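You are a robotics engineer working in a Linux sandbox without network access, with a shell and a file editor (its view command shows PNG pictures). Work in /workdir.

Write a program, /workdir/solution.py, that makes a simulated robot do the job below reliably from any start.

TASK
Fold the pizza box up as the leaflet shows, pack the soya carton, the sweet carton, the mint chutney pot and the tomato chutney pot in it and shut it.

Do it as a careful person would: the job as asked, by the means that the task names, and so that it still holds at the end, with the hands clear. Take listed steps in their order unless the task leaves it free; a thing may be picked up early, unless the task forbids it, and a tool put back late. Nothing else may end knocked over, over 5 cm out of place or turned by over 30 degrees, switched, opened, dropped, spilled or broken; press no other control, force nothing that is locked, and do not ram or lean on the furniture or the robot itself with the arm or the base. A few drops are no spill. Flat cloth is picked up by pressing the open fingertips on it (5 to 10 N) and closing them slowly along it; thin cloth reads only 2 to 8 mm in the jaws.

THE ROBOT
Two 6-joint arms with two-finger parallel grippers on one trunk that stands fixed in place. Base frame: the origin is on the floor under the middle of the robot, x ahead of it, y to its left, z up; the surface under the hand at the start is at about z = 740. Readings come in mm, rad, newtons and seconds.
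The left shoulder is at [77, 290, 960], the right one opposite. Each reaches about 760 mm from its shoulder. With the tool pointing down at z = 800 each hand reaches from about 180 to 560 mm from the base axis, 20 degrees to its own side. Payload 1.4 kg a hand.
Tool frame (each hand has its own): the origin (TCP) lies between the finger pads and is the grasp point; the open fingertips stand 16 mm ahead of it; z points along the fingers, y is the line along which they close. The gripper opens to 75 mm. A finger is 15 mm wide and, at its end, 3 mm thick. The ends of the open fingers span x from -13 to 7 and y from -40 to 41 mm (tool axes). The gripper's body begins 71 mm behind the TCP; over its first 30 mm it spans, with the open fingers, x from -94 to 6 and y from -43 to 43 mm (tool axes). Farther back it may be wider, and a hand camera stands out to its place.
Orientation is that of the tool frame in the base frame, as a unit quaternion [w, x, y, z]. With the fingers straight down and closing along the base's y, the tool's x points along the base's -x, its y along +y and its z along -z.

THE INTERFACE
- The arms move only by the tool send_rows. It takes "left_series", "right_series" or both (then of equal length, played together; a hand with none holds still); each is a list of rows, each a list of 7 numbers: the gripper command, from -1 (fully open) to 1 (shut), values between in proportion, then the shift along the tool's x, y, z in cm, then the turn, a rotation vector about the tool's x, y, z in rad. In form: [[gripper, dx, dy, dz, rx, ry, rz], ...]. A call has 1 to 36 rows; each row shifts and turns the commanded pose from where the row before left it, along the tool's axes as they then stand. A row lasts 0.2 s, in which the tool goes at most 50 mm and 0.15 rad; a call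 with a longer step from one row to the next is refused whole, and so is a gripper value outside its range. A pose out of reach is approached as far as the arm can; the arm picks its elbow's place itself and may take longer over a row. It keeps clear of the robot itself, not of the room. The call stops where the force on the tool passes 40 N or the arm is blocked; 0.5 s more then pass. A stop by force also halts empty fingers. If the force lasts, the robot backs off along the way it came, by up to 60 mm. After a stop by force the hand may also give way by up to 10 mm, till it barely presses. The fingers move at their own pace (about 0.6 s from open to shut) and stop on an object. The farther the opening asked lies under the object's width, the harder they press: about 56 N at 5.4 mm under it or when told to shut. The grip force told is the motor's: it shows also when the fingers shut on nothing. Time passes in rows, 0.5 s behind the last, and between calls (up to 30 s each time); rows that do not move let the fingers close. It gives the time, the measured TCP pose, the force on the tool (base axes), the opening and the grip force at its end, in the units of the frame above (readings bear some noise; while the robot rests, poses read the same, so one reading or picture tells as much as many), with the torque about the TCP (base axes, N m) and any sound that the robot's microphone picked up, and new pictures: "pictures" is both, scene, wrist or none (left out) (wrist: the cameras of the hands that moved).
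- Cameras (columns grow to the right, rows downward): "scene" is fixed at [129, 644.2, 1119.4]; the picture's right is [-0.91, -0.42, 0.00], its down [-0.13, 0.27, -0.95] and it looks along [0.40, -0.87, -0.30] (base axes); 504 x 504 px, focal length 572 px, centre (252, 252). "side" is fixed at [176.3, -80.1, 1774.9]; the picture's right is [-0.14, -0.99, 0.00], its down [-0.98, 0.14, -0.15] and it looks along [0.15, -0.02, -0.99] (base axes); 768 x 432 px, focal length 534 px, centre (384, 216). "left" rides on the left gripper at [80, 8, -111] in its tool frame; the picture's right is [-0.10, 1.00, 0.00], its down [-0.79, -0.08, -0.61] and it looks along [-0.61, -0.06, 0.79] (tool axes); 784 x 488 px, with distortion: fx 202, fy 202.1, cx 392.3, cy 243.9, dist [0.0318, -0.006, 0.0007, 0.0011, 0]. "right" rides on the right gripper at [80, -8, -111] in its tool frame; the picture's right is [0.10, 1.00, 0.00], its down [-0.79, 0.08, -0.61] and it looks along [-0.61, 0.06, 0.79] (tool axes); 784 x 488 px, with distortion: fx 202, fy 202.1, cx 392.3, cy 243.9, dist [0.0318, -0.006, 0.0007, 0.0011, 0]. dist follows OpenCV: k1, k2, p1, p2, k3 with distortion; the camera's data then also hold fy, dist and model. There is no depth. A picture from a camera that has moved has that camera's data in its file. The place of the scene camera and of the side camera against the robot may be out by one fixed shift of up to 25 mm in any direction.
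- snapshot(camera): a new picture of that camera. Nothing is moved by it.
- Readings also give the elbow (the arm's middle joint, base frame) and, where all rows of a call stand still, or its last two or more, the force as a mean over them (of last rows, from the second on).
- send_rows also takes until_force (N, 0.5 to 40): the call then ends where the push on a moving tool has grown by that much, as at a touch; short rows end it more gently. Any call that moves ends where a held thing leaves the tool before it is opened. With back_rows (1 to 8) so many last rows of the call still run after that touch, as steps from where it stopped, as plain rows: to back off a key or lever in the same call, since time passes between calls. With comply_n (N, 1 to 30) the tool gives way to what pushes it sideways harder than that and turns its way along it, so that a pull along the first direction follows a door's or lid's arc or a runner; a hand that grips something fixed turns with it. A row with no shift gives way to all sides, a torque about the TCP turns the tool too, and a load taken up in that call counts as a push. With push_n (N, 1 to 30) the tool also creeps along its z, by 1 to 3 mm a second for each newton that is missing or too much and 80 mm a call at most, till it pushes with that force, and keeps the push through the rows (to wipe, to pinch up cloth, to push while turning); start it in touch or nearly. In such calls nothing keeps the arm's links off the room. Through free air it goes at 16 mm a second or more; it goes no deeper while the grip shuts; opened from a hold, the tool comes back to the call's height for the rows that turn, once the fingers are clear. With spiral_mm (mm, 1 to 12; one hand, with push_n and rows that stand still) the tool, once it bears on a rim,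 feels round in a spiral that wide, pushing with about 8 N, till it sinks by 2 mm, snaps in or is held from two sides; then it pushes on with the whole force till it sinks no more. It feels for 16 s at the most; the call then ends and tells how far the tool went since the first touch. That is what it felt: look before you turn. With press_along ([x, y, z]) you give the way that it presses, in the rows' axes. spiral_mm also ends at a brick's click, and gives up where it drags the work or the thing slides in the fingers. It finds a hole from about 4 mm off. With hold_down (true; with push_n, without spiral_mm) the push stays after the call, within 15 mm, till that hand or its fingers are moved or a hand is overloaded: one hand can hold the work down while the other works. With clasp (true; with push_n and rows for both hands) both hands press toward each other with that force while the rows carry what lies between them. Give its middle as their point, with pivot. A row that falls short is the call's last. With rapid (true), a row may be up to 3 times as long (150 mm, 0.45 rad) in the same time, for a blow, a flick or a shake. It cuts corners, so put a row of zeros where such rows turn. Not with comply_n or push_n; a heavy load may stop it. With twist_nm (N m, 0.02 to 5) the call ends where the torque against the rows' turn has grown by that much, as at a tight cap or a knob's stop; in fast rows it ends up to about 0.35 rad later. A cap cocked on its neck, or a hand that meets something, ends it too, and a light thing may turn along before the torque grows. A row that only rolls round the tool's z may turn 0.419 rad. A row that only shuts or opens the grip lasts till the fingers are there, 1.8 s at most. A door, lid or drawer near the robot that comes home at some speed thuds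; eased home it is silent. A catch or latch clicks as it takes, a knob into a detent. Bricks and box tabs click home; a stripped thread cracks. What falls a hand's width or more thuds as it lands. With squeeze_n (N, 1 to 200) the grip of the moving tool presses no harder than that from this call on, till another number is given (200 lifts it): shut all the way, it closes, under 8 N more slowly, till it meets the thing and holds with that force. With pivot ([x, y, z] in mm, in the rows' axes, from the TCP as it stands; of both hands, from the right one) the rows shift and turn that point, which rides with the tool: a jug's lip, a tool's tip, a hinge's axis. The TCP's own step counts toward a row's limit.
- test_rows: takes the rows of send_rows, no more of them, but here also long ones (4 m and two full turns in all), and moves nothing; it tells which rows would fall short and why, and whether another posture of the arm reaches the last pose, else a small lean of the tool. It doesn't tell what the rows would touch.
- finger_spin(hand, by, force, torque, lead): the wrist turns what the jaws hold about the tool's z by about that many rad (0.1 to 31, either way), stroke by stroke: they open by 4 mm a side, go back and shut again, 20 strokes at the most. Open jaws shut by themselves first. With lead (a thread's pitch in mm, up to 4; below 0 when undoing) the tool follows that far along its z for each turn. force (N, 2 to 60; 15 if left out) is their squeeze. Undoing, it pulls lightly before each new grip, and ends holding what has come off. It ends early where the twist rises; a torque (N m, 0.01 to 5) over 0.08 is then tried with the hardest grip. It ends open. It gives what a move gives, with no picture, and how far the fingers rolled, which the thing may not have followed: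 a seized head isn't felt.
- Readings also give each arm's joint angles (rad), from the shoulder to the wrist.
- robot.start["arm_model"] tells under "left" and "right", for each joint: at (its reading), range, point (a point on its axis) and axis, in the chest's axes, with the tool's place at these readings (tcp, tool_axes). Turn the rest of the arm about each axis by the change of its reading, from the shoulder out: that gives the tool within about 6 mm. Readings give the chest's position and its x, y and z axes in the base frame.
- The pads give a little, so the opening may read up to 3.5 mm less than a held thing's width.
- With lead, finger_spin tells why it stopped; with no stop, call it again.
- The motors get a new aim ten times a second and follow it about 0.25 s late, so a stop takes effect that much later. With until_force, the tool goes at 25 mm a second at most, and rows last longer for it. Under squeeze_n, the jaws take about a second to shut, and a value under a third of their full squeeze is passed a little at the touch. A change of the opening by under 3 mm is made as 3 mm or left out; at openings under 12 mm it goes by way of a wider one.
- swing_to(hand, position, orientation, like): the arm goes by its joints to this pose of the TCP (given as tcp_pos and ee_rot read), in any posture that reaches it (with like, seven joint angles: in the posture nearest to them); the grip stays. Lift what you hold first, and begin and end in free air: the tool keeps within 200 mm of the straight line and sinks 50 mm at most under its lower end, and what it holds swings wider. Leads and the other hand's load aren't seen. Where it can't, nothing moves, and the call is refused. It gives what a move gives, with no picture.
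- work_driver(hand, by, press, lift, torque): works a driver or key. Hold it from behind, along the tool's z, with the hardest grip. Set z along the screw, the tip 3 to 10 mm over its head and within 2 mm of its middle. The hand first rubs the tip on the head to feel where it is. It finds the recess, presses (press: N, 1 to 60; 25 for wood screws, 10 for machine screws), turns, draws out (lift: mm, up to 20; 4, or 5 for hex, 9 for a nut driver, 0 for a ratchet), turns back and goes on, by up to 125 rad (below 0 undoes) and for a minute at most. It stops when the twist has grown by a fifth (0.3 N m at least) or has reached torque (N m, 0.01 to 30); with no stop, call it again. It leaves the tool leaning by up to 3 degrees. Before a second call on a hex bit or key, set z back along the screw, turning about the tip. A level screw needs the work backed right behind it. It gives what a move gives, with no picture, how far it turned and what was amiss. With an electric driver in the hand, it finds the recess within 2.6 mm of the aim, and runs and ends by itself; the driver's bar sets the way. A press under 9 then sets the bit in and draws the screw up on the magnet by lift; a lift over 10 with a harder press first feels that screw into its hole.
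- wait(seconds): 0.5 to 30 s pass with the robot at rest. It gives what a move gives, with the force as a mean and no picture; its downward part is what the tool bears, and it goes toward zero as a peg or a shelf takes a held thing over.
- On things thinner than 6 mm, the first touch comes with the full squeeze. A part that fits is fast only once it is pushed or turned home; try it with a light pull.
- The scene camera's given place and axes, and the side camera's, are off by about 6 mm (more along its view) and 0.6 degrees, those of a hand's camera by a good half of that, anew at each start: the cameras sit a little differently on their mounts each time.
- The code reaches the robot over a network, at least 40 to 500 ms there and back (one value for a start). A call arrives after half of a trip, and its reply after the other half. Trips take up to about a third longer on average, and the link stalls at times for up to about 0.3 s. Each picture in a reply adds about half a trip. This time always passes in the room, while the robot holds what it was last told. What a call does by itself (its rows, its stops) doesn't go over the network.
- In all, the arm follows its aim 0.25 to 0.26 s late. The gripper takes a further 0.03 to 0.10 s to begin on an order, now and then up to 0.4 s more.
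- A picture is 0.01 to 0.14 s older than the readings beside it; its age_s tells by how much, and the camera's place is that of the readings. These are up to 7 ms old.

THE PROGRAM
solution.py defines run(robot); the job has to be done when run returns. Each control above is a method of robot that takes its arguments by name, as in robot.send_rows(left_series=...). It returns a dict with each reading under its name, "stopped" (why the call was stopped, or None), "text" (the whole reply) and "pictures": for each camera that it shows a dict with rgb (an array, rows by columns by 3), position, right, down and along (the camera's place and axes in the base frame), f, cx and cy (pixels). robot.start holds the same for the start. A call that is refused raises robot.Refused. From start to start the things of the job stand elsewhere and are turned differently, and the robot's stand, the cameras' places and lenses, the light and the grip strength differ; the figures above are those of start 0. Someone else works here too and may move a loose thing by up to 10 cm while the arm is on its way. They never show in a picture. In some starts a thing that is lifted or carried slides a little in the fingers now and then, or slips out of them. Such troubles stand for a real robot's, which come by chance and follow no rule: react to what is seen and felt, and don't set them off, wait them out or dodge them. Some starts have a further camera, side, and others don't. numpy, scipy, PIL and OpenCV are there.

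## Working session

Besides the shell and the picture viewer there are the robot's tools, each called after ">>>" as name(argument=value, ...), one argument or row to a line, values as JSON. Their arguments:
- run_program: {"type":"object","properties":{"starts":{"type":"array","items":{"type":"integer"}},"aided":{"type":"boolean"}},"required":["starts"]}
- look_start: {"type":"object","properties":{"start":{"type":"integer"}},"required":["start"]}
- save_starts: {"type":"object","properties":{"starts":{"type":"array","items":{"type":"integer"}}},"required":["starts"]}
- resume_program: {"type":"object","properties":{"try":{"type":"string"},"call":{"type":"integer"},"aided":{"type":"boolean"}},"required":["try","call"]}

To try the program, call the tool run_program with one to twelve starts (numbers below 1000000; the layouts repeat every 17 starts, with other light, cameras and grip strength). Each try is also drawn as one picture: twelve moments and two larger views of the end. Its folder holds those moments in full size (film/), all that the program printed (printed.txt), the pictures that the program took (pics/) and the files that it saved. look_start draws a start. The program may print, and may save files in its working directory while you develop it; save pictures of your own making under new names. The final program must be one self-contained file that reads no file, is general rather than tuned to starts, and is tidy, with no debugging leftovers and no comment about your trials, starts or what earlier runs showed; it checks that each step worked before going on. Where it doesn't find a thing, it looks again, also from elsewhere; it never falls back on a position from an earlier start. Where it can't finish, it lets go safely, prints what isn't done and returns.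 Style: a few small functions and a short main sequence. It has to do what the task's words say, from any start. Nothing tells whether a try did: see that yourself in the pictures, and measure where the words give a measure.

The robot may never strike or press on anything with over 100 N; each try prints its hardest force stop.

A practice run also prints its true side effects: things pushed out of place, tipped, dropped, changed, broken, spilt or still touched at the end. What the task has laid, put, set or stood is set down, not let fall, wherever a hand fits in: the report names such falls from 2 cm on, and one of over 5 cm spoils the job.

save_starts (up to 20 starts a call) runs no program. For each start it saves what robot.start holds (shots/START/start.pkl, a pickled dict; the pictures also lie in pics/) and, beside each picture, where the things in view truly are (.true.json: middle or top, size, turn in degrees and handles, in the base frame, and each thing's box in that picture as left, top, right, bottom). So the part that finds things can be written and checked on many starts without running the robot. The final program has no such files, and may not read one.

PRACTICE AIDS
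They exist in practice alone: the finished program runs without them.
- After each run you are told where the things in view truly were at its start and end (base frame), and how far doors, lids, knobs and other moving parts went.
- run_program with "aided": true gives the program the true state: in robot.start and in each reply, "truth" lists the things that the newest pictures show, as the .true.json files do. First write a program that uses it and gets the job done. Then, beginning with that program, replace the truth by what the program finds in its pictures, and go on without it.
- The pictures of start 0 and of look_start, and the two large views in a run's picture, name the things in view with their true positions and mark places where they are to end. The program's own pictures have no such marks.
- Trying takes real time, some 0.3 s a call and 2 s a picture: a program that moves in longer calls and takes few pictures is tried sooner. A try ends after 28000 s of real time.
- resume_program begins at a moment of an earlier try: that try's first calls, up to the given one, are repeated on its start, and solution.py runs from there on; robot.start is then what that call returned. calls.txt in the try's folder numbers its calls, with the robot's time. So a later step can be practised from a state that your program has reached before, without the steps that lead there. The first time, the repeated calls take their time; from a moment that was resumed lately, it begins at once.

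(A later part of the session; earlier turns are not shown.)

```bash
cd /workdir && ls && wc -l src/* dev/* && cat mk && cat dev/harness.py
```

```text
dev
mk
pics
pr
runs
shots
solution.py
src
start0
tmp
  119 src/a_base.py
  110 src/b_box.py
  102 src/c_vision.py
  164 src/d_world.py
  229 src/e_arm.py
   94 src/f_survey.py
  109 src/g_fold.py
  139 src/h_two.py
   71 src/i_items.py
  140 src/j_pack.py
  127 src/k_main.py
   20 dev/coll.py
   15 dev/e1.py
   11 dev/e2.py
   16 dev/e3.py
    5 dev/e4.py
    5 dev/e5.py
   60 dev/fit0.py
   48 dev/h.py
   56 dev/harness.py
   36 dev/kin.py
   18 dev/lib0.py
    8 dev/tail.py
   17 dev/vis.py
  122 dev/x.py
    9 dev/x1.py
   18 dev/x2.py
   14 dev/x3.py
   10 dev/x4.py
   34 dev/x5.py
   22 dev/x6.py
 1948 total
#!/usr/bin/env python3
# mk exp [run checkpoint [start]]
import sys,pickle,glob,os
os.chdir('/workdir'); st=None
if len(sys.argv)>2:
    d=glob.glob(f'runs/{int(sys.argv[2]):03d}_*'+(sys.argv[4] if len(sys.argv)>4 else ''))[0]; n,st=pickle.load(open(d+'/cps.pkl','rb'))[sys.argv[3]]; print(d[5:],n)
src=''.join(open(f).read() for f in sorted(glob.glob('src/[a-z]_*.py')))
open('solution.py','w').write(src+f'\nSTATE={st!r}\n'+''.join(open(f'dev/{n}.py').read() for n in ['coll','harness',sys.argv[1]]))
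compile(open('solution.py').read(),'solution.py','exec')
import pickle
np.set_printoptions(precision=1, suppress=True, linewidth=170)
AB={'right side':'side+','left side':'side-','right front ear':'fe+','left front ear':'fe-','right back ear':'be+','left back ear':'be-','front wall':'front','wall top':'top','inner wall':'inner','back wall':'back','right lid wing':'w+','left lid wing':'w-','lid flap':'flap'}
class Spy:
    def __init__(s,robot): s.r=robot; s.start=robot.start; s.Refused=robot.Refused; s.n=0; s.T={}; s.seen={}; s.near=99; s.cps={}; s.log=[]; s.job=None; s.note({k:v for k,v in robot.start.items() if 'hand' not in k})
    def note(s,r):
        for t in r.get('truth') or []: s.T[t['name'].replace('pizza box ','')]=t
        s.log.append(dict(n=s.n,r={k:v for k,v in r.items() if k not in('pictures','text','arm_model')}))
        for k,v in r.items():
            if not (k.startswith(('left_','right_','chest','stop')) or 'allow a turn' in k or k in('t','text','truth','pictures','arm_model','taken')): print('  ##',s.n,k,':',str(v)[:160])
        if r.get('stopped'): print('  ## stopped',s.n,r['stopped'][11:90])
    def __getattr__(s,name):
        def f(**k):
            r=getattr(s.r,name)(**k); s.n+=1; s.note(r); return r
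        return f
    def news(s):
        o=''
        for n,t in s.T.items():
            if 'now' in t and abs(s.seen.get(n,0)-t['now'])>=.8: s.seen[n]=t['now']; o+=f" {AB.get(n,n)}={t['now']:.0f}"
        b=s.T.get('pizza box')
        if b:
            v=np.r_[b['centre'][:2],b['centre'][2]-741,b['yaw']%360,b['tilt']]
            if abs(v-s.seen.get('box',0)).max()>1.3: s.seen['box']=v; o+=' box(%s)'%','.join('%.0f'%a for a in v)
        if s.near<20: o+=f' near{s.near:.0f}'
        s.near=99; return o
SPY=None
def D(*a,quiet=False):
    if not (quiet and QUIET): print(SPY.n,*[round(float(x),1) if isinstance(x,(float,np.floating)) else x for x in a],SPY.news())
QUIET=True
def check_hands(arm,q):
    o=arm.job.left if arm.hand=='right' else arm.job.right; a,b=arm.pose(q),o.pose(o.meant)
    if np.linalg.norm(a[0]-b[0])<330:
        d=cKDTree(cloud(o.hand,*b,1-o.jaws/37.5)).query(cloud(arm.hand,*a,1-arm.jaws/37.5),distance_upper_bound=60)[0].min(); SPY.near=min(SPY.near,d)
        if d<5: print(f'  ## hands {d:.0f}',arm.hand,a[0])
def cp(name):
    j=SPY.job; SPY.cps[name]=(SPY.n,pickle.dumps(dict(n=SPY.n,T=SPY.T,seen=SPY.seen,world=j.world.__dict__,extra={k:v for k,v in j.__dict__.items() if k not in('robot','reply','world','left','right')},reply={k:v for k,v in j.reply.items() if k.startswith(('left','right'))},arms={a.hand:{k:v for k,v in a.__dict__.items() if k not in('job','world')} for a in(j.left,j.right)})))
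def truepose(arm):
    W=arm.world; pic=arm.picture(); g=W.camera_at_box(pic,W.state)
    ch,_,sup=match_box(pic,g,np.diag(vec(8,8,8,.04,.04,.04)**2),W.angles,W.doubts,W.card_limit(pic)); pc,C=nudged(g,ch)
    m,M=nudged(pic['mount'],W.state[SLOTS[arm.hand]][-6:]); R=C@M.T; return pc-R@m,R,sum(sup.values())
def peek(cam='side'):
    SPY.snapshot(camera=cam); D('peek')
def run(robot):
    global SPY
    SPY=Spy(robot); st=STATE and pickle.loads(STATE)
    if st: SPY.start={**st['reply'],**robot.start}
    j=SPY.job=Job(SPY)
    if st:
        SPY.n=st['n']; SPY.T={**st['T'],**SPY.T}; SPY.seen=st['seen']; j.world.__dict__.update(st['world']); j.__dict__.update(st['extra'])
        for a in(j.left,j.right): a.__dict__.update(st['arms'][a.hand])
    try: experiment(j)
    except Exception:
        import traceback,sys; e=sys.exc_info(); print('EXC',repr(e[1])[:150],[f'{f.name}:{f.lineno}' for f in traceback.extract_tb(e[2])][1:])
    D('end t=%.0f'%j.reply.get('t',0)); cp('end'); pickle.dump(SPY.cps,open('cps.pkl','wb')); pickle.dump(SPY.log,open('log.pkl','wb'))
    print('\n'*3000+' '*3000)
NEW=set()
```

```bash
cd /workdir && cat src/a_*.py src/b_*.py src/c_*.py
```

```text
"""Folds the pizza box as its leaflet shows, packs the two cartons and the two pots in it and shuts it.

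Lengths are in mm, forces in N; angles are in degrees, except for joint angles and rotation vectors.
The box frame lies on the table under the middle of the box's floor: y points to the lid, z up.
"""
from typing import NamedTuple

import cv2
import numpy as np
from scipy.optimize import least_squares, minimize
from scipy.spatial.transform import Rotation

TABLE = 740.0
EX, EY, EZ = np.eye(3)


class Stuck(Exception):
    """A step could not be done."""


class Stopped(Stuck):
    """The robot ended a move early."""


def vec(*values):
    return np.array(values, float)


def spin(rotvec):
    return cv2.Rodrigues(np.array(rotvec, float))[0]


def rotvec_of(R):
    return Rotation.from_matrix(R).as_rotvec()


def rx(degrees):
    return spin(np.radians(degrees) * EX)


def ry(degrees):
    return spin(np.radians(degrees) * EY)


def rz(degrees):
    return spin(np.radians(degrees) * EZ)


def sincos(degrees):
    return np.sin(np.radians(degrees)), np.cos(np.radians(degrees))


def wrap(degrees):
    return (degrees + 180) % 360 - 180


def heading(direction):
    return np.degrees(np.arctan2(direction[1], direction[0]))


def down(yaw, lean=0.0, toward=0.0):
    """The tool pointing down with its x at the heading yaw, its top then leant toward a heading."""
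    return rz(toward) @ ry(lean) @ rz(yaw - toward) @ np.diag([1.0, -1.0, -1.0])


# ---------------------------------------------------------------- kinematics

SIDE = {'left': 1.0, 'right': -1.0}
LIMITS = np.array([[-2.58, 3.02], [-1.53, 2.05], [0.30, 3.05], [-1.535, 1.535], [0.04, 3.10], [-2.059, 2.059]])
WRIST_TO_TCP = vec(44, 0, 166.3)
TIP = vec(0, 0, 16)


def links(hand):
    """Axis and offset of each joint, from the shoulder out."""
    s = SIDE[hand]
    return [(-s * EZ, vec(60, 300 * s, 960)), (EY, vec(20, 0, 0)), (EY, vec(0, 0, 264)),
            (EY, vec(-60, 0, 245)), (-s * EX, vec(0, 0, 74)), (EY, vec(0, 0, 0))]


def forward(hand, q, flaws=None):
    """TCP position, orientation and Jacobian at the joint angles q; flaws shift and turn each link."""
    p, R, points, axes = np.zeros(3), np.eye(3), [], []
    for i, (axis, offset) in enumerate(links(hand)):
        p = p + R @ offset
        if flaws is not None:
            p, R = p + R @ flaws[i, :3], R @ spin(flaws[i, 3:])
        points.append(p)
        axes.append(R @ axis)
        R = R @ spin(q[i] * axis)
    R = R @ spin(SIDE[hand] * np.pi / 2 * EX)
    p = p + R @ WRIST_TO_TCP
    return p, R, np.vstack([np.cross(axes, p - np.array(points)).T, np.array(axes).T])


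def inverse(hand, p, R):
    """Joint angles for a TCP pose, and the least margin to a joint's limit (negative out of reach)."""
    s, upper, lower = SIDE[hand], 264.0, 252.3
    wrist = p - R @ WRIST_TO_TCP - links(hand)[0][1]
    x, _, z = (rz(-heading(wrist)) @ R).T
    pitch = np.pi + np.arctan2(-z[0], -z[2])
    axis5 = vec(np.cos(pitch), 0, -np.sin(pitch))
    out = np.hypot(wrist[0], wrist[1]) - 20 - 74 * np.sin(pitch)
    up = wrist[2] - 74 * np.cos(pitch)
    span = np.hypot(out, up)
    bend = np.arccos(np.clip((span ** 2 - upper ** 2 - lower ** 2) / (2 * upper * lower), -1, 1))
    shoulder = np.arctan2(out, up) - np.arctan2(lower * np.sin(bend), upper + lower * np.cos(bend))
    elbow = bend + 0.2402
    q = vec(-s * np.radians(heading(wrist)), shoulder, elbow, pitch - shoulder - elbow,
            np.pi / 2 + s * np.arcsin(np.clip(z[1], -1, 1)), s * np.arctan2(np.cross(axis5, x) @ -z, axis5 @ x))
    return q, min((q - LIMITS[:, 0]).min(), (LIMITS[:, 1] - q).min(), (upper + lower - span) / 150)


def reading(reply, hand):
    """The TCP pose as the motors tell it."""
    w, x, y, z = reply[hand + '_ee_rot']
    return vec(*reply[hand + '_tcp_pos']), Rotation.from_quat([x, y, z, w]).as_matrix()


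# ---------------------------------------------------------------- the blank

HALF_CARD = 1.5


class Panel(NamedTuple):
    """A panel of the flat blank: its crease lies `at` mm along the direction `out`, which leads away from its parent."""
    parent: str
    out: np.ndarray
    at: float
    outline: np.ndarray


def blank_panels():
    """The panels by name, parents first; + and - tell the side of the box's x axis."""
    def whole(*half):
        return vec(*half, *[(-x, y) for x, y in reversed(half)])

    panels = {
        'floor': Panel('', EX, 0, whole((86.5, -91.5), (86.5, 91.5))),
        'front': Panel('floor', -EY, 91.5, whole((86.5, -141.6), (86.5, -91.5))),
        'top': Panel('front', -EY, 141.6, whole((84, -148.3), (84, -141.6))),
        'inner': Panel('top', -EY, 148.3, whole((30, -196), (32, -199), (63, -199), (65, -196), (80.5, -196), (84, -148.3))),
        'back': Panel('floor', EY, 91.5, whole((86.5, 91.5), (86.5, 141.2))),
        'lid': Panel('back', EY, 141.2, whole((82, 141.2), (82, 314.7))),
        'flap': Panel('lid', EY, 314.7, whole((76.5, 314.7), (64.5, 356)))}
    ear = vec((89, 88.2), (134.8, 88.2), (134.8, 126), (124.5, 146.5), (89, 146.5))
    wing = vec((82, 147), (84, 147), (105, 160), (114, 172), (117, 178), (122.6, 191), (123.8, 196), (123.8, 291), (86, 306), (82, 306))
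    for s, mark in ((1, '+'), (-1, '-')):
        panels['side' + mark] = Panel('floor', s * EX, 86.5, vec((86.5, -88.2), (136.5, -88.2), (136.5, 88.2), (86.5, 88.2)) * (s, 1))
        panels['front ear' + mark] = Panel('side' + mark, -EY, 88.2, ear * (s, -1))
        panels['back ear' + mark] = Panel('side' + mark, EY, 88.2, ear * (s, 1))
        panels['wing' + mark] = Panel('lid', s * EX, 82, wing * (s, 1))
    return panels


def blank_map():
    """The number of the panel at each square mm of the flat blank, counted from 1."""
    labels = np.zeros((800, 800), np.uint8)
    for number, panel in enumerate(PANELS.values(), 1):
        cv2.fillPoly(labels, [np.round(panel.outline + 400).astype(np.int32)], number)
    return labels


def edge_samples(outline, spacing=5.0):
    """Points along an outline and the outward normals there."""
    points, normals = [], []
    hand = np.sign(cv2.contourArea(outline.astype(np.float32), True))
    for a, b in zip(outline, np.roll(outline, -1, 0)):
        length = np.linalg.norm(b - a)
        tx, ty = (b - a) / length
        for along in np.arange(3, length - 2.9, spacing):
            points.append((a[0] + along * tx, a[1] + along * ty, 0))
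            normals.append((hand * ty, -hand * tx, 0))
    return vec(*points), vec(*normals)


PANELS = blank_panels()
CREASES = list(PANELS)[1:]
BLANK_MAP = blank_map()
EDGES = [edge_samples(panel.outline) for panel in PANELS.values()]
EDGE_POINT, EDGE_NORMAL = (np.vstack(part) for part in zip(*EDGES))
EDGE_PANEL = np.concatenate([[i] * len(points) for i, (points, _) in enumerate(EDGES)])


def panel_frames(angles):
    """For each panel the rotation and shift that take the flat blank into the box frame, at these crease angles."""
    frames = {'floor': (np.eye(3), HALF_CARD * EZ)}
    for name, angle in zip(CREASES, angles):
        parent, out, at, _ = PANELS[name]
        R, t = frames[parent]
        fold = spin(np.radians(angle) * vec(out[1], -out[0], 0))
        frames[name] = R @ fold, t + R @ (at * out - fold @ (at * out))
    return tuple(np.array(part) for part in zip(*frames.values()))


def folded(panel, point, angles):
    """Where a point of the flat blank comes to lie with the named creases at these angles."""
    R, t = (part[list(PANELS).index(panel)] for part in panel_frames([angles.get(name, 0) for name in CREASES]))
    return R @ point + t


def hits_box(angles, eye, points):
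    """Which of the rays from the eye through the points meet the box."""
    hit = np.zeros(len(points), bool)
    for number, (R, t) in enumerate(zip(*panel_frames(angles)), 1):
        start, rays = (eye - t) @ R, (points - eye) @ R
        far = -start[2] / (rays[:, 2] + 1e-9)
        x, y = np.clip(start[:2] + far[:, None] * rays[:, :2] + 400.5, 0, 799).astype(int).T
        hit |= (far > 0) & (BLANK_MAP[y, x] == number)
    return hit


def silhouette(angles, eye):
    """The edge samples that show against the background: index, offset to the card's face, place and outward direction."""
    R, t = (part[EDGE_PANEL] for part in panel_frames(angles))
    points, normals = np.einsum('nij,nj->ni', R, EDGE_POINT) + t, np.einsum('nij,nj->ni', R, EDGE_NORMAL)
    outward = np.cross(np.cross(R[:, :, 2], normals), points - eye)
    outward *= (np.sign(np.sum(outward * normals, 1)) / np.linalg.norm(outward, axis=1))[:, None]
    face = HALF_CARD * np.sign(np.sum(outward * R[:, :, 2], 1))
    points = points + face[:, None] * R[:, :, 2]
    seen = np.flatnonzero(~hits_box(angles, eye, points + 2 * outward) & ~hits_box(angles, eye, points + 5 * outward))
    return seen, face[seen], points[seen], outward[seen]


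def edge_places(angles, index, face):
    R, t = (part[EDGE_PANEL[index]] for part in panel_frames(angles))
    return np.einsum('nij,nj->ni', R, EDGE_POINT[index] + face[:, None] * EZ) + t


# ---------------------------------------------------------------- pictures

CARD_OVER_TABLE = 0.26      # how much the card's log(red / blue) lies above the table's
UNSURE = 10.0               # a panel whose angle is in this much doubt is not used to place the box


def project(picture, pose, points):
    """Pixels of points, seen by a camera at pose = (position, axes); nan for what lies out of its sight."""
    x, y, z = np.moveaxis((points - pose[0]) @ pose[1], -1, 0)
    z = np.where(z > 0.39 * np.hypot(x, y), z, np.nan)
    x, y = x / z, y / z
    k1, k2, p1, p2, k3 = picture.get('dist', np.zeros(5))
    r2 = x * x + y * y
    k = 1 + r2 * (k1 + r2 * (k2 + r2 * k3))
    x, y = x * k + 2 * p1 * x * y + p2 * (r2 + 2 * x * x), y * k + p1 * (r2 + 2 * y * y) + 2 * p2 * x * y
    return np.stack([picture['f'] * x + picture['cx'], picture.get('fy', picture['f']) * y + picture['cy']], -1) - 0.5


def colours_at(picture, pixels):
    """Smoothed colours at a grid of pixels; black outside the picture."""
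    if 'smooth' not in picture:
        picture['smooth'] = cv2.GaussianBlur(picture['rgb'].astype(np.float32), (0, 0), 0.7)
    return cv2.remap(picture['smooth'], np.nan_to_num(pixels, nan=-9).astype(np.float32), None, cv2.INTER_LINEAR)


def brownness(colours):
    return np.log((colours[..., 0] + 4) / (colours[..., 2] + 4))


def table_grid(x0, x1, y0, y1, step, z):
    x, y = np.meshgrid(np.arange(x0, x1, step), np.arange(y0, y1, step))
    return np.dstack([x, y, np.full(x.shape, z)]).astype(float)


def find_edges(picture, pixels, normals, reach, limit):
    """For each pixel, how far along its normal the card ends and the table begins; nan where no such edge is near."""
    steps = np.arange(-reach - 4, reach + 4.1, 0.5)
    colours = colours_at(picture, pixels[:, None] + steps[None, :, None] * normals[:, None])
    brown, green = brownness(colours), colours[..., 1]
    inside, outside = np.s_[:, 3:-13], np.s_[:, 13:-3]
    fits = (brown[inside] > limit) & (brown[outside] < limit) & (brown[outside] > limit - 0.3) & (green.min(1, keepdims=True) > 1) \
        & (green[outside] > 0.75 * green[inside]) & (green[inside] > 0.3 * green[outside])
    drop = np.where(fits, brown[inside] - brown[outside], 0)
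    best = (np.minimum(drop, 0.3) * (1 - 0.3 * np.abs(steps[8:-8]) / reach)).argmax(1)
    rows, near = np.arange(len(best))[:, None], best[:, None] + np.arange(3, 14)
    window = colours[rows, near]
    slope = np.einsum('nkc,nc->nk', window[:, 2:] - window[:, :-2], window[:, -1] - window[:, 0]).clip(1e-3) ** 2
    return np.where(drop[rows[:, 0], best] > 0.14, np.sum(slope * steps[near[:, 1:-1]], 1) / slope.sum(1), np.nan)


def nudged(pose, change):
    return pose[0] + change[:3], spin(change[3:6]) @ pose[1]


def match_box(picture, pose, spread, angles, doubts, limit):
    """Fits the camera's pose (box frame, with covariance spread) and the crease angles to the box's outline.

    Returns the changes to both, their covariance and the share of each panel's outline that was found.
    """
    size = 6 + len(angles)
    root = np.zeros((size, size))
    root[:6, :6], root[6:, 6:] = np.linalg.cholesky(spread), np.diag(doubts)
    state, sure = np.zeros(size), {'floor': True}
    for name, doubt in zip(CREASES, doubts):
        sure[name] = doubt < UNSURE and sure[PANELS[name].parent]
    for reach in (20, 12, 7, 4, 3):
        change = root @ state
        now = nudged(pose, change)
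        index, face, points, outward = silhouette(angles + change[6:], now[0])
        pixels = project(picture, now, points)
        along = project(picture, now, points + np.cross(outward, points - now[0]) / 300) - pixels
        normals = along[:, ::-1] * (1, -1) / np.linalg.norm(along, axis=1, keepdims=True)
        normals *= np.sign(np.sum(normals * (project(picture, now, points + outward) - pixels), 1))[:, None]
        edges = find_edges(picture, pixels, normals, reach, limit)
        found = np.isfinite(edges) & np.array(list(sure.values()))[EDGE_PANEL[index]]
        targets = (pixels + edges[:, None] * normals)[found]

        def misses(trial):
            change = root @ trial
            seen = project(picture, nudged(pose, change), edge_places(angles + change[6:], index[found], face[found]))
            return np.nan_to_num(np.sum((seen - targets) * normals[found], 1))

        def costs(trial):
            scale, miss = max(0.6, reach / 6), misses(trial)
            return np.concatenate([np.sign(miss) * np.sqrt(np.log1p((miss / scale) ** 2)), trial])

        fit = least_squares(costs, state, max_nfev=15)
        state = fit.x
    good = index[found][np.abs(misses(state)) < 1.2]
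    support = {name: int(np.sum(EDGE_PANEL[good] == i)) for i, name in enumerate(PANELS)}
    return root @ state, root @ np.linalg.inv(fit.jac.T @ fit.jac) @ root.T, support


def fingertip_pixel(grey, guess):
    """The apex of the dark finger near a pixel: the middle of its topmost row that is four pixels wide."""
    zoom, (left, top) = 4, np.round(guess - 16).astype(int)
    patch = cv2.resize(grey[top:top + 40, left:left + 32], None, fx=zoom, fy=zoom, interpolation=cv2.INTER_LINEAR)
    dark = patch < (np.percentile(patch, 3) + np.percentile(patch, 70)) / 2
    row = max(np.flatnonzero(dark.sum(1) < 4 * zoom), default=0)
    return vec(left, top) + (vec(np.flatnonzero(dark[row]).mean() if dark[row].any() else np.nan, row) + 0.5) / zoom - 0.5
```

```bash
cd /workdir && cat src/d_*.py src/e_*.py
```

```text
# ---------------------------------------------------------------- what is known

APEX = vec(7, 39.2, 12.5)    # the tool point at which fingertip_pixel finds an open finger
SLOTS = {'left': np.s_[3:45], 'right': np.s_[45:87], 'scene': np.s_[87:93], 'side': np.s_[93:99]}


class World:
    """A Kalman filter over the box's place and the flaws of both arms and all cameras, with the crease angles beside it."""

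    def __init__(self):
        self.state, sigma = np.zeros(99), np.ones(99)
        for hand in SIDE:
            flaws = [np.r_[[2.0] * 3, 0.005 + 0.04 * np.abs(axis)] for axis, _ in links(hand)] + [vec(4, 4, 4, 0.008, 0.008, 0.008)]
            flaws[0][:3] = 5
            sigma[SLOTS[hand]] = np.ravel(flaws)
        sigma[SLOTS['scene']] = sigma[SLOTS['side']] = vec(15, 15, 15, 0.012, 0.012, 0.012)
        self.spread = np.diag(sigma ** 2)
        self.angles, self.doubts = np.zeros(len(CREASES)), np.full(len(CREASES), 0.05)
        self.limits, self.support = {}, {}

    @property
    def origin(self):
        return vec(self.state[0], self.state[1], TABLE)

    @property
    def axes(self):
        return rz(self.state[2])

    def angle(self, crease):
        return self.angles[CREASES.index(crease)]

    def expect(self, crease, angle, doubt):
        self.angles[CREASES.index(crease)], self.doubts[CREASES.index(crease)] = angle, doubt
        NEW.add(crease)  #dev

    def loosen(self, shift=8.0, turn=3.0):
        """The box may have moved, and its raised panels a little."""
        self.doubts = np.maximum(self.doubts, 3.0 * (self.angles > 3))
        self.spread[:3], self.spread[:, :3] = 0, 0
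        self.spread[:3, :3] = np.diag([shift, shift, turn]) ** 2

    def trust(self, hand):
        """This arm's flaws are known well enough; no later picture is to change them."""
        self.spread[SLOTS[hand]], self.spread[:, SLOTS[hand]] = 0, 0

    def tool(self, hand, q, slack, state=None):
        """The true TCP pose at the joint readings q; slack tells to which side the shoulder's play was last taken up."""
        flaws = (self.state if state is None else state)[SLOTS[hand]].reshape(7, 6)
        weight = 8.6 * np.sin(q[1]) + 5.3 * np.sin(q[1] + q[2] - 0.24) + 1.5 * np.sin(q[1:4].sum())
        return forward(hand, q + vec(-0.0033 * slack, 0.0013 * (weight - 9), 0, 0, 0, 0), flaws)[:2]

    def camera(self, picture, state=None):
        """The true pose of the camera that took a picture."""
        flaw = (self.state if state is None else state)[SLOTS[picture['camera']]][-6:]
        position, axes = nudged(picture['mount'], flaw)
        if picture['camera'] not in SIDE:
            return position, axes
        p, R = self.tool(picture['camera'], picture['joints'], picture['slack'], state)
        return p + R @ position, R @ axes

    def camera_at_box(self, picture, state):
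        position, axes = self.camera(picture, state)
        back = rz(-state[2])
        return back @ (position - vec(state[0], state[1], TABLE)), back @ axes

    def slopes(self, measure, camera):
        """The Jacobian of a measure of the state that depends on the box and one camera."""
        value = measure(self.state)
        H = np.zeros((len(value), len(self.state)))
        for i in np.r_[0:3, SLOTS[camera]]:
            H[:, i] = (measure(self.state + 1e-4 * (np.arange(len(self.state)) == i)) - value) / 1e-4
        return H

    def learn_fingertips(self, pictures):
        """Ties a hand's camera to its open fingertips, from pictures with different backgrounds."""
        first = pictures[0]
        grey = np.max([cv2.GaussianBlur(picture['rgb'].astype(np.float32).mean(2), (0, 0), 0.5) for picture in pictures], 0)

        def apexes(state):
            return project(first, nudged(first['mount'], state[SLOTS[first['camera']]][-6:]), APEX * vec((1, 1, 1), (1, -1, 1))).ravel()

        miss = np.ravel([fingertip_pixel(grey, guess) for guess in apexes(self.state).reshape(2, 2)]) - apexes(self.state)
        if np.all(np.abs(miss) < 14):
            H = self.slopes(apexes, first['camera'])
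            gain = self.spread @ H.T @ np.linalg.inv(H @ self.spread @ H.T + 0.4 ** 2 * np.eye(4))
            self.state, self.spread = self.state + gain @ miss, self.spread - gain @ H @ self.spread

    def card_limit(self, picture):
        """The brownness that parts card from table in this camera's pictures."""
        if picture['camera'] not in self.limits:
            colours = colours_at(picture, project(picture, self.camera(picture), table_grid(220, 560, -560, 400, 4, TABLE)))
            lit = colours[..., 1] > 0.6 * np.percentile(colours[..., 1], 80)
            counts, bins = np.histogram(brownness(colours[lit]), np.arange(-0.3, 1.0, 0.02))
            counts = np.convolve(counts, [1, 2, 3, 2, 1], 'same')
            gap = round(CARD_OVER_TABLE / 0.02)
            self.limits[picture['camera']] = bins[np.argmax(counts[:-gap] * np.sqrt(counts[gap:]))] + 0.01 + CARD_OVER_TABLE / 2
        return self.limits[picture['camera']]

    def votes(self, picture, grid):
        """For points of the table: 1 where the picture shows card toward them, -1 where it doesn't, 0 where it can't tell."""
        colours = colours_at(picture, project(picture, self.camera(picture), grid))
        above = brownness(colours) - self.card_limit(picture)
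        lit = colours[..., 1] > 0.45 * np.percentile(colours[..., 1][colours[..., 1] > 0], 80)
        return (lit * np.where((above > 0) & (above < 0.3), 1, -1)).astype(np.float32)

    def search(self, picture, turns):
        """Puts the box where its shape best covers the card in a picture, trying these turns of it."""
        grid, patch = table_grid(-240, 1040, -880, 680, 4, TABLE), table_grid(-400, 400, -400, 400, 4, 0)
        votes, eye, best = self.votes(picture, grid), self.camera_at_box(picture, self.state)[0], (-np.inf,)
        shape = hits_box(self.angles, eye, patch.reshape(-1, 3)).reshape(patch.shape[:2]).astype(np.float32)
        shape = 1.5 * shape - 0.5 * cv2.dilate(shape, np.ones((11, 11)))
        for yaw in self.state[2] + turns:
            turned = cv2.warpAffine(shape, cv2.getRotationMatrix2D((100, 100), -yaw, 1), shape.shape)
            _, score, _, (column, row) = cv2.minMaxLoc(cv2.matchTemplate(votes, turned, cv2.TM_CCORR))
            best = max(best, (score, *grid[row + 100, column + 100, :2], yaw))
        self.state[:3] = best[1:]
        self.loosen(25, 6)

    def read_creases(self, picture):
        """Gives each crease in doubt the angle at which the box's shape best covers the card in a picture."""
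        patch, eye = table_grid(-260, 260, -300, 420, 4, 0), self.camera_at_box(picture, self.state)[0]
        votes = self.votes(picture, self.origin + patch @ self.axes.T).ravel()
        rays, votes = patch.reshape(-1, 3)[votes != 0], votes[votes != 0]
        for i in np.flatnonzero(self.doubts >= UNSURE):
            tries = np.arange(max(0, self.angles[i] - 2.5 * self.doubts[i]), self.angles[i] + 2.5 * self.doubts[i], 3.0)
            scores = [votes[hits_box(np.where(np.arange(len(CREASES)) == i, angle, self.angles), eye, rays)].sum() for angle in tries]
            self.angles[i], self.doubts[i] = tries[np.argmax(scores - ((tries - self.angles[i]) / self.doubts[i]) ** 2)], 4.0

    def see(self, picture, least=40):
        """Updates everything from the box's outline in a picture, if enough of that is found; tells whether it was."""
        def away_from(pose):
            def measure(state):
                position, axes = self.camera_at_box(picture, state)
                return np.r_[position - pose[0], rotvec_of(axes @ pose[1].T)]
            return measure

        noise = np.diag(vec(0.7, 0.7, 0.7, 0.0025, 0.0025, 0.0025) ** 2)
        guess = self.camera_at_box(picture, self.state)
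        H = self.slopes(away_from(guess), picture['camera'])
        before = H @ self.spread @ H.T + noise
        change, after, self.support = match_box(picture, guess, before, self.angles, self.doubts, self.card_limit(picture))
        if sum(self.support.values()) < least:
            return False
        start, measure = self.state, away_from(nudged(guess, change))
        for _ in range(3):
            H = self.slopes(measure, picture['camera'])
            gain = self.spread @ H.T @ np.linalg.inv(H @ self.spread @ H.T + noise)
            self.state = start + gain @ (H @ (self.state - start) - measure(self.state))
        settled = np.eye(len(start)) - gain @ H
        self.spread = settled @ self.spread @ settled.T + gain @ (noise + after[:6, :6]) @ gain.T
        self.angles, self.doubts = self.angles + change[6:], np.sqrt(np.diag(after)[6:])
        return True


def labelled(picture, camera, reply, slack=0.0):
    """A picture with what World needs to know of it: its camera, that camera's mount and the arm's joints."""
    position = vec(*picture['position'])
    u, _, vt = np.linalg.svd(vec(picture['right'], picture['down'], picture['along']).T)
    if camera not in SIDE:
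        return dict(picture, camera=camera, mount=(position, u @ vt))
    p, R = reading(reply, camera)
    return dict(picture, camera=camera, mount=((position - p) @ R, R.T @ u @ vt), joints=inverse(camera, p, R)[0], slack=slack)


# ---------------------------------------------------------------- the arms

GIVE = 1 / vec(80, 80, 80, 10, 10, 10)          # rad per N m by which each motor gives way
FLEX = vec(1, 1, 1.7, 6, 6, 6) / 1000           # rad per N m by which each joint bends, unseen by its motor
STICKING = vec(6, 12, 13, 8, 7, 7) / 1000       # rad by which each joint trails its command
OPEN = 75.0
NO_FORCE = np.zeros(3)
SHELF = (192, 865)          # the robot's own shelf ends before this x and below this z; no command may enter it
HAND_CORNERS = vec((7, 26, -55), (7, -26, -55), (-99, 15, -65), (-99, -15, -65), (103, 0, -100))    # with the jaws shut


class Aim(NamedTuple):
    """A true TCP pose, the jaws' opening (None keeps it) and the force to exert at the tool point `at`; base frame."""
    p: np.ndarray
    R: np.ndarray
    jaws: float = None
    force: np.ndarray = NO_FORCE
    at: np.ndarray = TIP

    def shifted(self, shift):
        return self._replace(p=self.p + shift)


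def tip_at(point, R, jaws=None):
    return Aim(vec(*point) - R @ TIP, R, jaws)


def shelf_gap(p, R, jaws):
    """How far a hand stays ahead of the robot's shelf."""
    corners = p + (HAND_CORNERS + np.sign(HAND_CORNERS) * jaws / 2 * EY) @ R.T
    return min(corners[corners[:, 2] < SHELF[1], 0], default=np.inf) - SHELF[0]


class Arm:
    """Moves one soft arm to true poses: it allows for the arm's flaws, its friction and its give under a load."""

    def __init__(self, job, hand):
        self.job, self.world, self.hand = job, job.world, hand
        self.lag = np.array([-STICKING, STICKING])
        self.slack, self.jaws, self.force, self.at = np.zeros(6), OPEN, NO_FORCE, TIP
        self.meant, self.command = self.joints, None
        self.home = Aim(vec(250, 420 * SIDE[hand], 950), down(180 + 15 * SIDE[hand]), OPEN)

    @property
    def joints(self):
        return inverse(self.hand, *reading(self.job.reply, self.hand))[0]

    @property
    def width(self):
        return self.job.reply[self.hand + '_gripper_width']

    @property
    def grip(self):
        return self.job.reply[self.hand + '_grip_force']

    def torques(self, q, force, lever):
        return forward(self.hand, q)[2].T @ np.r_[force, np.cross(lever, force)] / 1000

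    def pose(self, q=None):
        """The true TCP pose at some joint readings of the unloaded arm, or else now."""
        if q is None:
            q = self.joints - FLEX * self.torques(self.joints, self.force, reading(self.job.reply, self.hand)[1] @ self.at)
        return self.world.tool(self.hand, q, self.slack[0])

    def point(self, on=TIP):
        """Where a point of the tool is, in the box frame."""
        p, R = self.pose()
        return (p + R @ on - self.world.origin) @ self.world.axes

    def solve(self, p, R):
        """The joint readings at a true pose, and their margin."""
        shift, turn = np.zeros(3), np.eye(3)
        for _ in range(4):
            q, margin = inverse(self.hand, p + shift, turn @ R)
            (p_read, R_read), (p_true, R_true) = forward(self.hand, q)[:2], self.pose(q)
            shift, turn = p_read - p_true, R_read @ R_true.T
        return q, margin

    def margin(self, *aims):
        return min(self.solve(aim.p, aim.R)[1] for aim in aims)

    def ease(self, *aims):
        """The least margin at some aims, with the robot's shelf counted in."""
        return min(self.margin(*aims), *(0.1 + shelf_gap(aim.p, aim.R, OPEN) / 80 for aim in aims))

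    def swing(self, aim):
        """Goes to an aim through free air, whatever was commanded before."""
        q = self.solve(aim.p, aim.R)[0]
        self.slack = np.clip((q - self.joints) / STICKING, -1, 1)
        self.meant, self.force, self.command = q, NO_FORCE, forward(self.hand, q)[:2]
        self.job.call('swing_to', hand=self.hand, position=self.command[0].tolist(),
                      orientation=np.roll(Rotation.from_matrix(self.command[1]).as_quat(), 1).tolist(), like=np.insert(q, 2, 0).tolist())

    def rows_to(self, q, jaws, force, lever):
        """The rows that take the command on, so that the joints will read q under this force."""
        self.slack = np.clip(self.slack + 2 * (q - self.meant) / STICKING, -1, 1)
        for _ in range(4):
            p, R, _ = forward(self.hand, q + self.lag.mean(0) + self.slack * (self.lag[1] - self.lag[0]) / 2
                              + (GIVE + FLEX) * self.torques(q, force, lever))
            too_near = -shelf_gap(p, R, jaws)
            if too_near < 1:
                break
            force = force + too_near / 7 * EX
        p0, R0 = self.command
        turn = rotvec_of(R0.T @ R)
        count = int(max(np.linalg.norm(p - p0) / 49, np.linalg.norm(turn) / 0.149)) + 1
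        self.meant, self.command = q, (p, R)
        return [[float(np.clip(1 - 2 * jaws / OPEN, -1, 1)), *((p - p0) @ R0 @ spin(turn * i / count) / count / 10).tolist(),
                 *(turn / count).tolist()] for i in range(count)]

    def plan(self, aim, step, turn, by_joints):
        """The rows to an aim, in a straight line for the tool point that it names, or else by the joints."""
        (p0, R0), q0, jaws0, force0, at0 = self.pose(self.meant), self.meant, self.jaws, self.force, self.at
        q1 = self.solve(aim.p, aim.R)[0]
        self.jaws, self.force, self.at = jaws0 if aim.jaws is None else aim.jaws, aim.force, aim.at
        start, end, whole = p0 + R0 @ aim.at, aim.p + aim.R @ aim.at, rotvec_of(R0.T @ aim.R)
        load = np.linalg.norm(aim.force - force0) + np.linalg.norm(np.cross(R0 @ (aim.at - at0), force0)) / 100
        count = 1 + int(max(np.linalg.norm(aim.p - p0) / step, np.linalg.norm(whole) / turn, load / 3,
                            by_joints * np.abs(q1 - q0).max() / turn))
        rows = []
        for share in np.arange(1, count + 1) / count:
            R = R0 @ spin(share * whole)
            q = q0 + share * (q1 - q0) if by_joints else self.solve(start + share * (end - start) - R @ aim.at, R)[0]
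            jaws, force, at = (old + share * (new - old) for old, new in ((jaws0, self.jaws), (force0, aim.force), (at0, aim.at)))
            rows += self.rows_to(q, jaws, force, R @ at)
            check_hands(self, q)  #dev
        return rows

    def move(self, *aims, step=35, turn=0.11, by_joints=False, free=False, rest=0, **options):
        """Moves through aims; free says that nothing is touched at the end, so that the friction can be learnt."""
        if self.margin(*aims) < 0:
            raise Stuck(f'the {self.hand} hand cannot reach {aims[-1].p.round()}')
        before = self.joints
        if (aims[0].jaws or 0) > self.width:
            self.jaws = max(self.jaws, self.width)
        rows = [row for aim in aims for row in self.plan(aim, step, turn, by_joints)]
        rows += [[rows[-1][0], 0, 0, 0, 0, 0, 0]] * rest
        pictures = options.pop('pictures', 'none')
        for first in range(0, len(rows), 36):
            reply = self.job.call('send_rows', **{self.hand + '_series': rows[first:first + 36]}, **options,
                                  pictures=pictures if first + 36 >= len(rows) else 'none')
            if reply['stopped']:
                self.meant, self.force, self.command = self.joints, NO_FORCE, reading(reply, self.hand)
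                raise Stopped(f'the {self.hand} hand {reply["stopped"]}')
            if any('out of reach' in key for key in reply):
                self.swing(Aim(*self.pose()))
                raise Stopped(f'the {self.hand} hand fell short')
        if free:
            self.learn_friction(before)

    def work_jaws(self, opening, squeeze=200):
        """Opens or shuts the jaws without moving the arm, and tells their width then."""
        self.jaws = opening
        self.job.call('send_rows', **{self.hand + '_series': [[1 - 2 * opening / OPEN, 0, 0, 0, 0, 0, 0]]}, squeeze_n=squeeze)
        return self.width

    def learn_friction(self, before):
        trail = inverse(self.hand, *self.command)[0] - self.joints
        for joint, (way, moved) in enumerate(zip(self.slack, self.joints - before)):
            end = int(way > 0)
            if abs(way) > 0.95 and (way * moved > 0.003 or way * trail[joint] > way * self.lag[end, joint]):
                self.lag[end, joint] = np.clip(trail[joint], -0.04, 0.04)

    def settle(self, aim, tolerance=1.0):
        """Creeps up on an aim in free air."""
        for _ in range(4):
            p, R = self.pose()
            if np.linalg.norm(p + R @ aim.at - aim.p - aim.R @ aim.at) < tolerance:
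                break
            error = self.solve(aim.p, aim.R)[0] - self.joints
            self.slack = np.where(np.abs(error) > 0.002, np.sign(error), self.slack)
            self.move(aim, free=True)

    def follow(self, *aims, **options):
        """Moves through aims one by one; card that slips through the jaws ends a call, which is then taken up again."""
        for aim in aims:
            for last in (False, False, True):
                try:
                    self.move(aim, **options)
                    break
                except Stopped as stop:
                    if last or 'left the tool' not in str(stop):
                        raise
            D('follow', self.point(aim.at), self.width, quiet=True)  #dev

    def travel(self, aim, height=TABLE + 130, **options):
        """Up to a height of the TCP, over to an aim and down to it."""
        way = [Aim(*self.pose(self.meant)), aim]
        lifted = [stop._replace(p=vec(*stop.p[:2], height)) for stop in way if stop.p[2] < height - 1]
        self.move(*lifted, aim, by_joints=True, free=True, turn=0.14, **options)

    def withdraw(self, jaws=OPEN, height=TABLE + 90):
        """Lets go and rises straight up."""
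        p, R = self.pose()
        self.move(Aim(p, R, jaws), rest=2, squeeze_n=200)
        self.move(Aim(vec(p[0], p[1], max(p[2], height)), R), step=15, free=True)

    def park(self):
        self.travel(self.home)

    def picture(self, aim=None, **options):
        """A picture of the hand's camera, from an aim or from where it is."""
        if aim is None:
            reply = self.job.robot.snapshot(camera=self.hand)
        else:
            self.travel(aim, rest=2, pictures='wrist', **options)
            reply = self.job.reply
        return labelled(reply['pictures'][self.hand], self.hand, self.job.reply, self.slack[0])


class Job:
    """The robot, its last readings and what is known of the box and the snacks."""

    def __init__(self, robot):
        self.robot, self.reply, self.world = robot, robot.start, World()
        self.snacks, self.clicks = {}, 0
        self.left, self.right = Arm(self, 'left'), Arm(self, 'right')

    def call(self, control, **arguments):
        self.reply = getattr(self.robot, control)(**arguments)
        self.clicks += str(self.reply.get('heard')).count('click')
        return self.reply

    def aim(self, point, R, jaws=None, force=NO_FORCE, on=TIP, at=None):
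        """The aim that puts the tool point `on` at a point; point, orientation and force are given in the box frame."""
        origin, axes = self.world.origin, self.world.axes
        return Aim(origin + axes @ (vec(*point) - R @ on), axes @ R, jaws, axes @ vec(*force), on if at is None else at)
```

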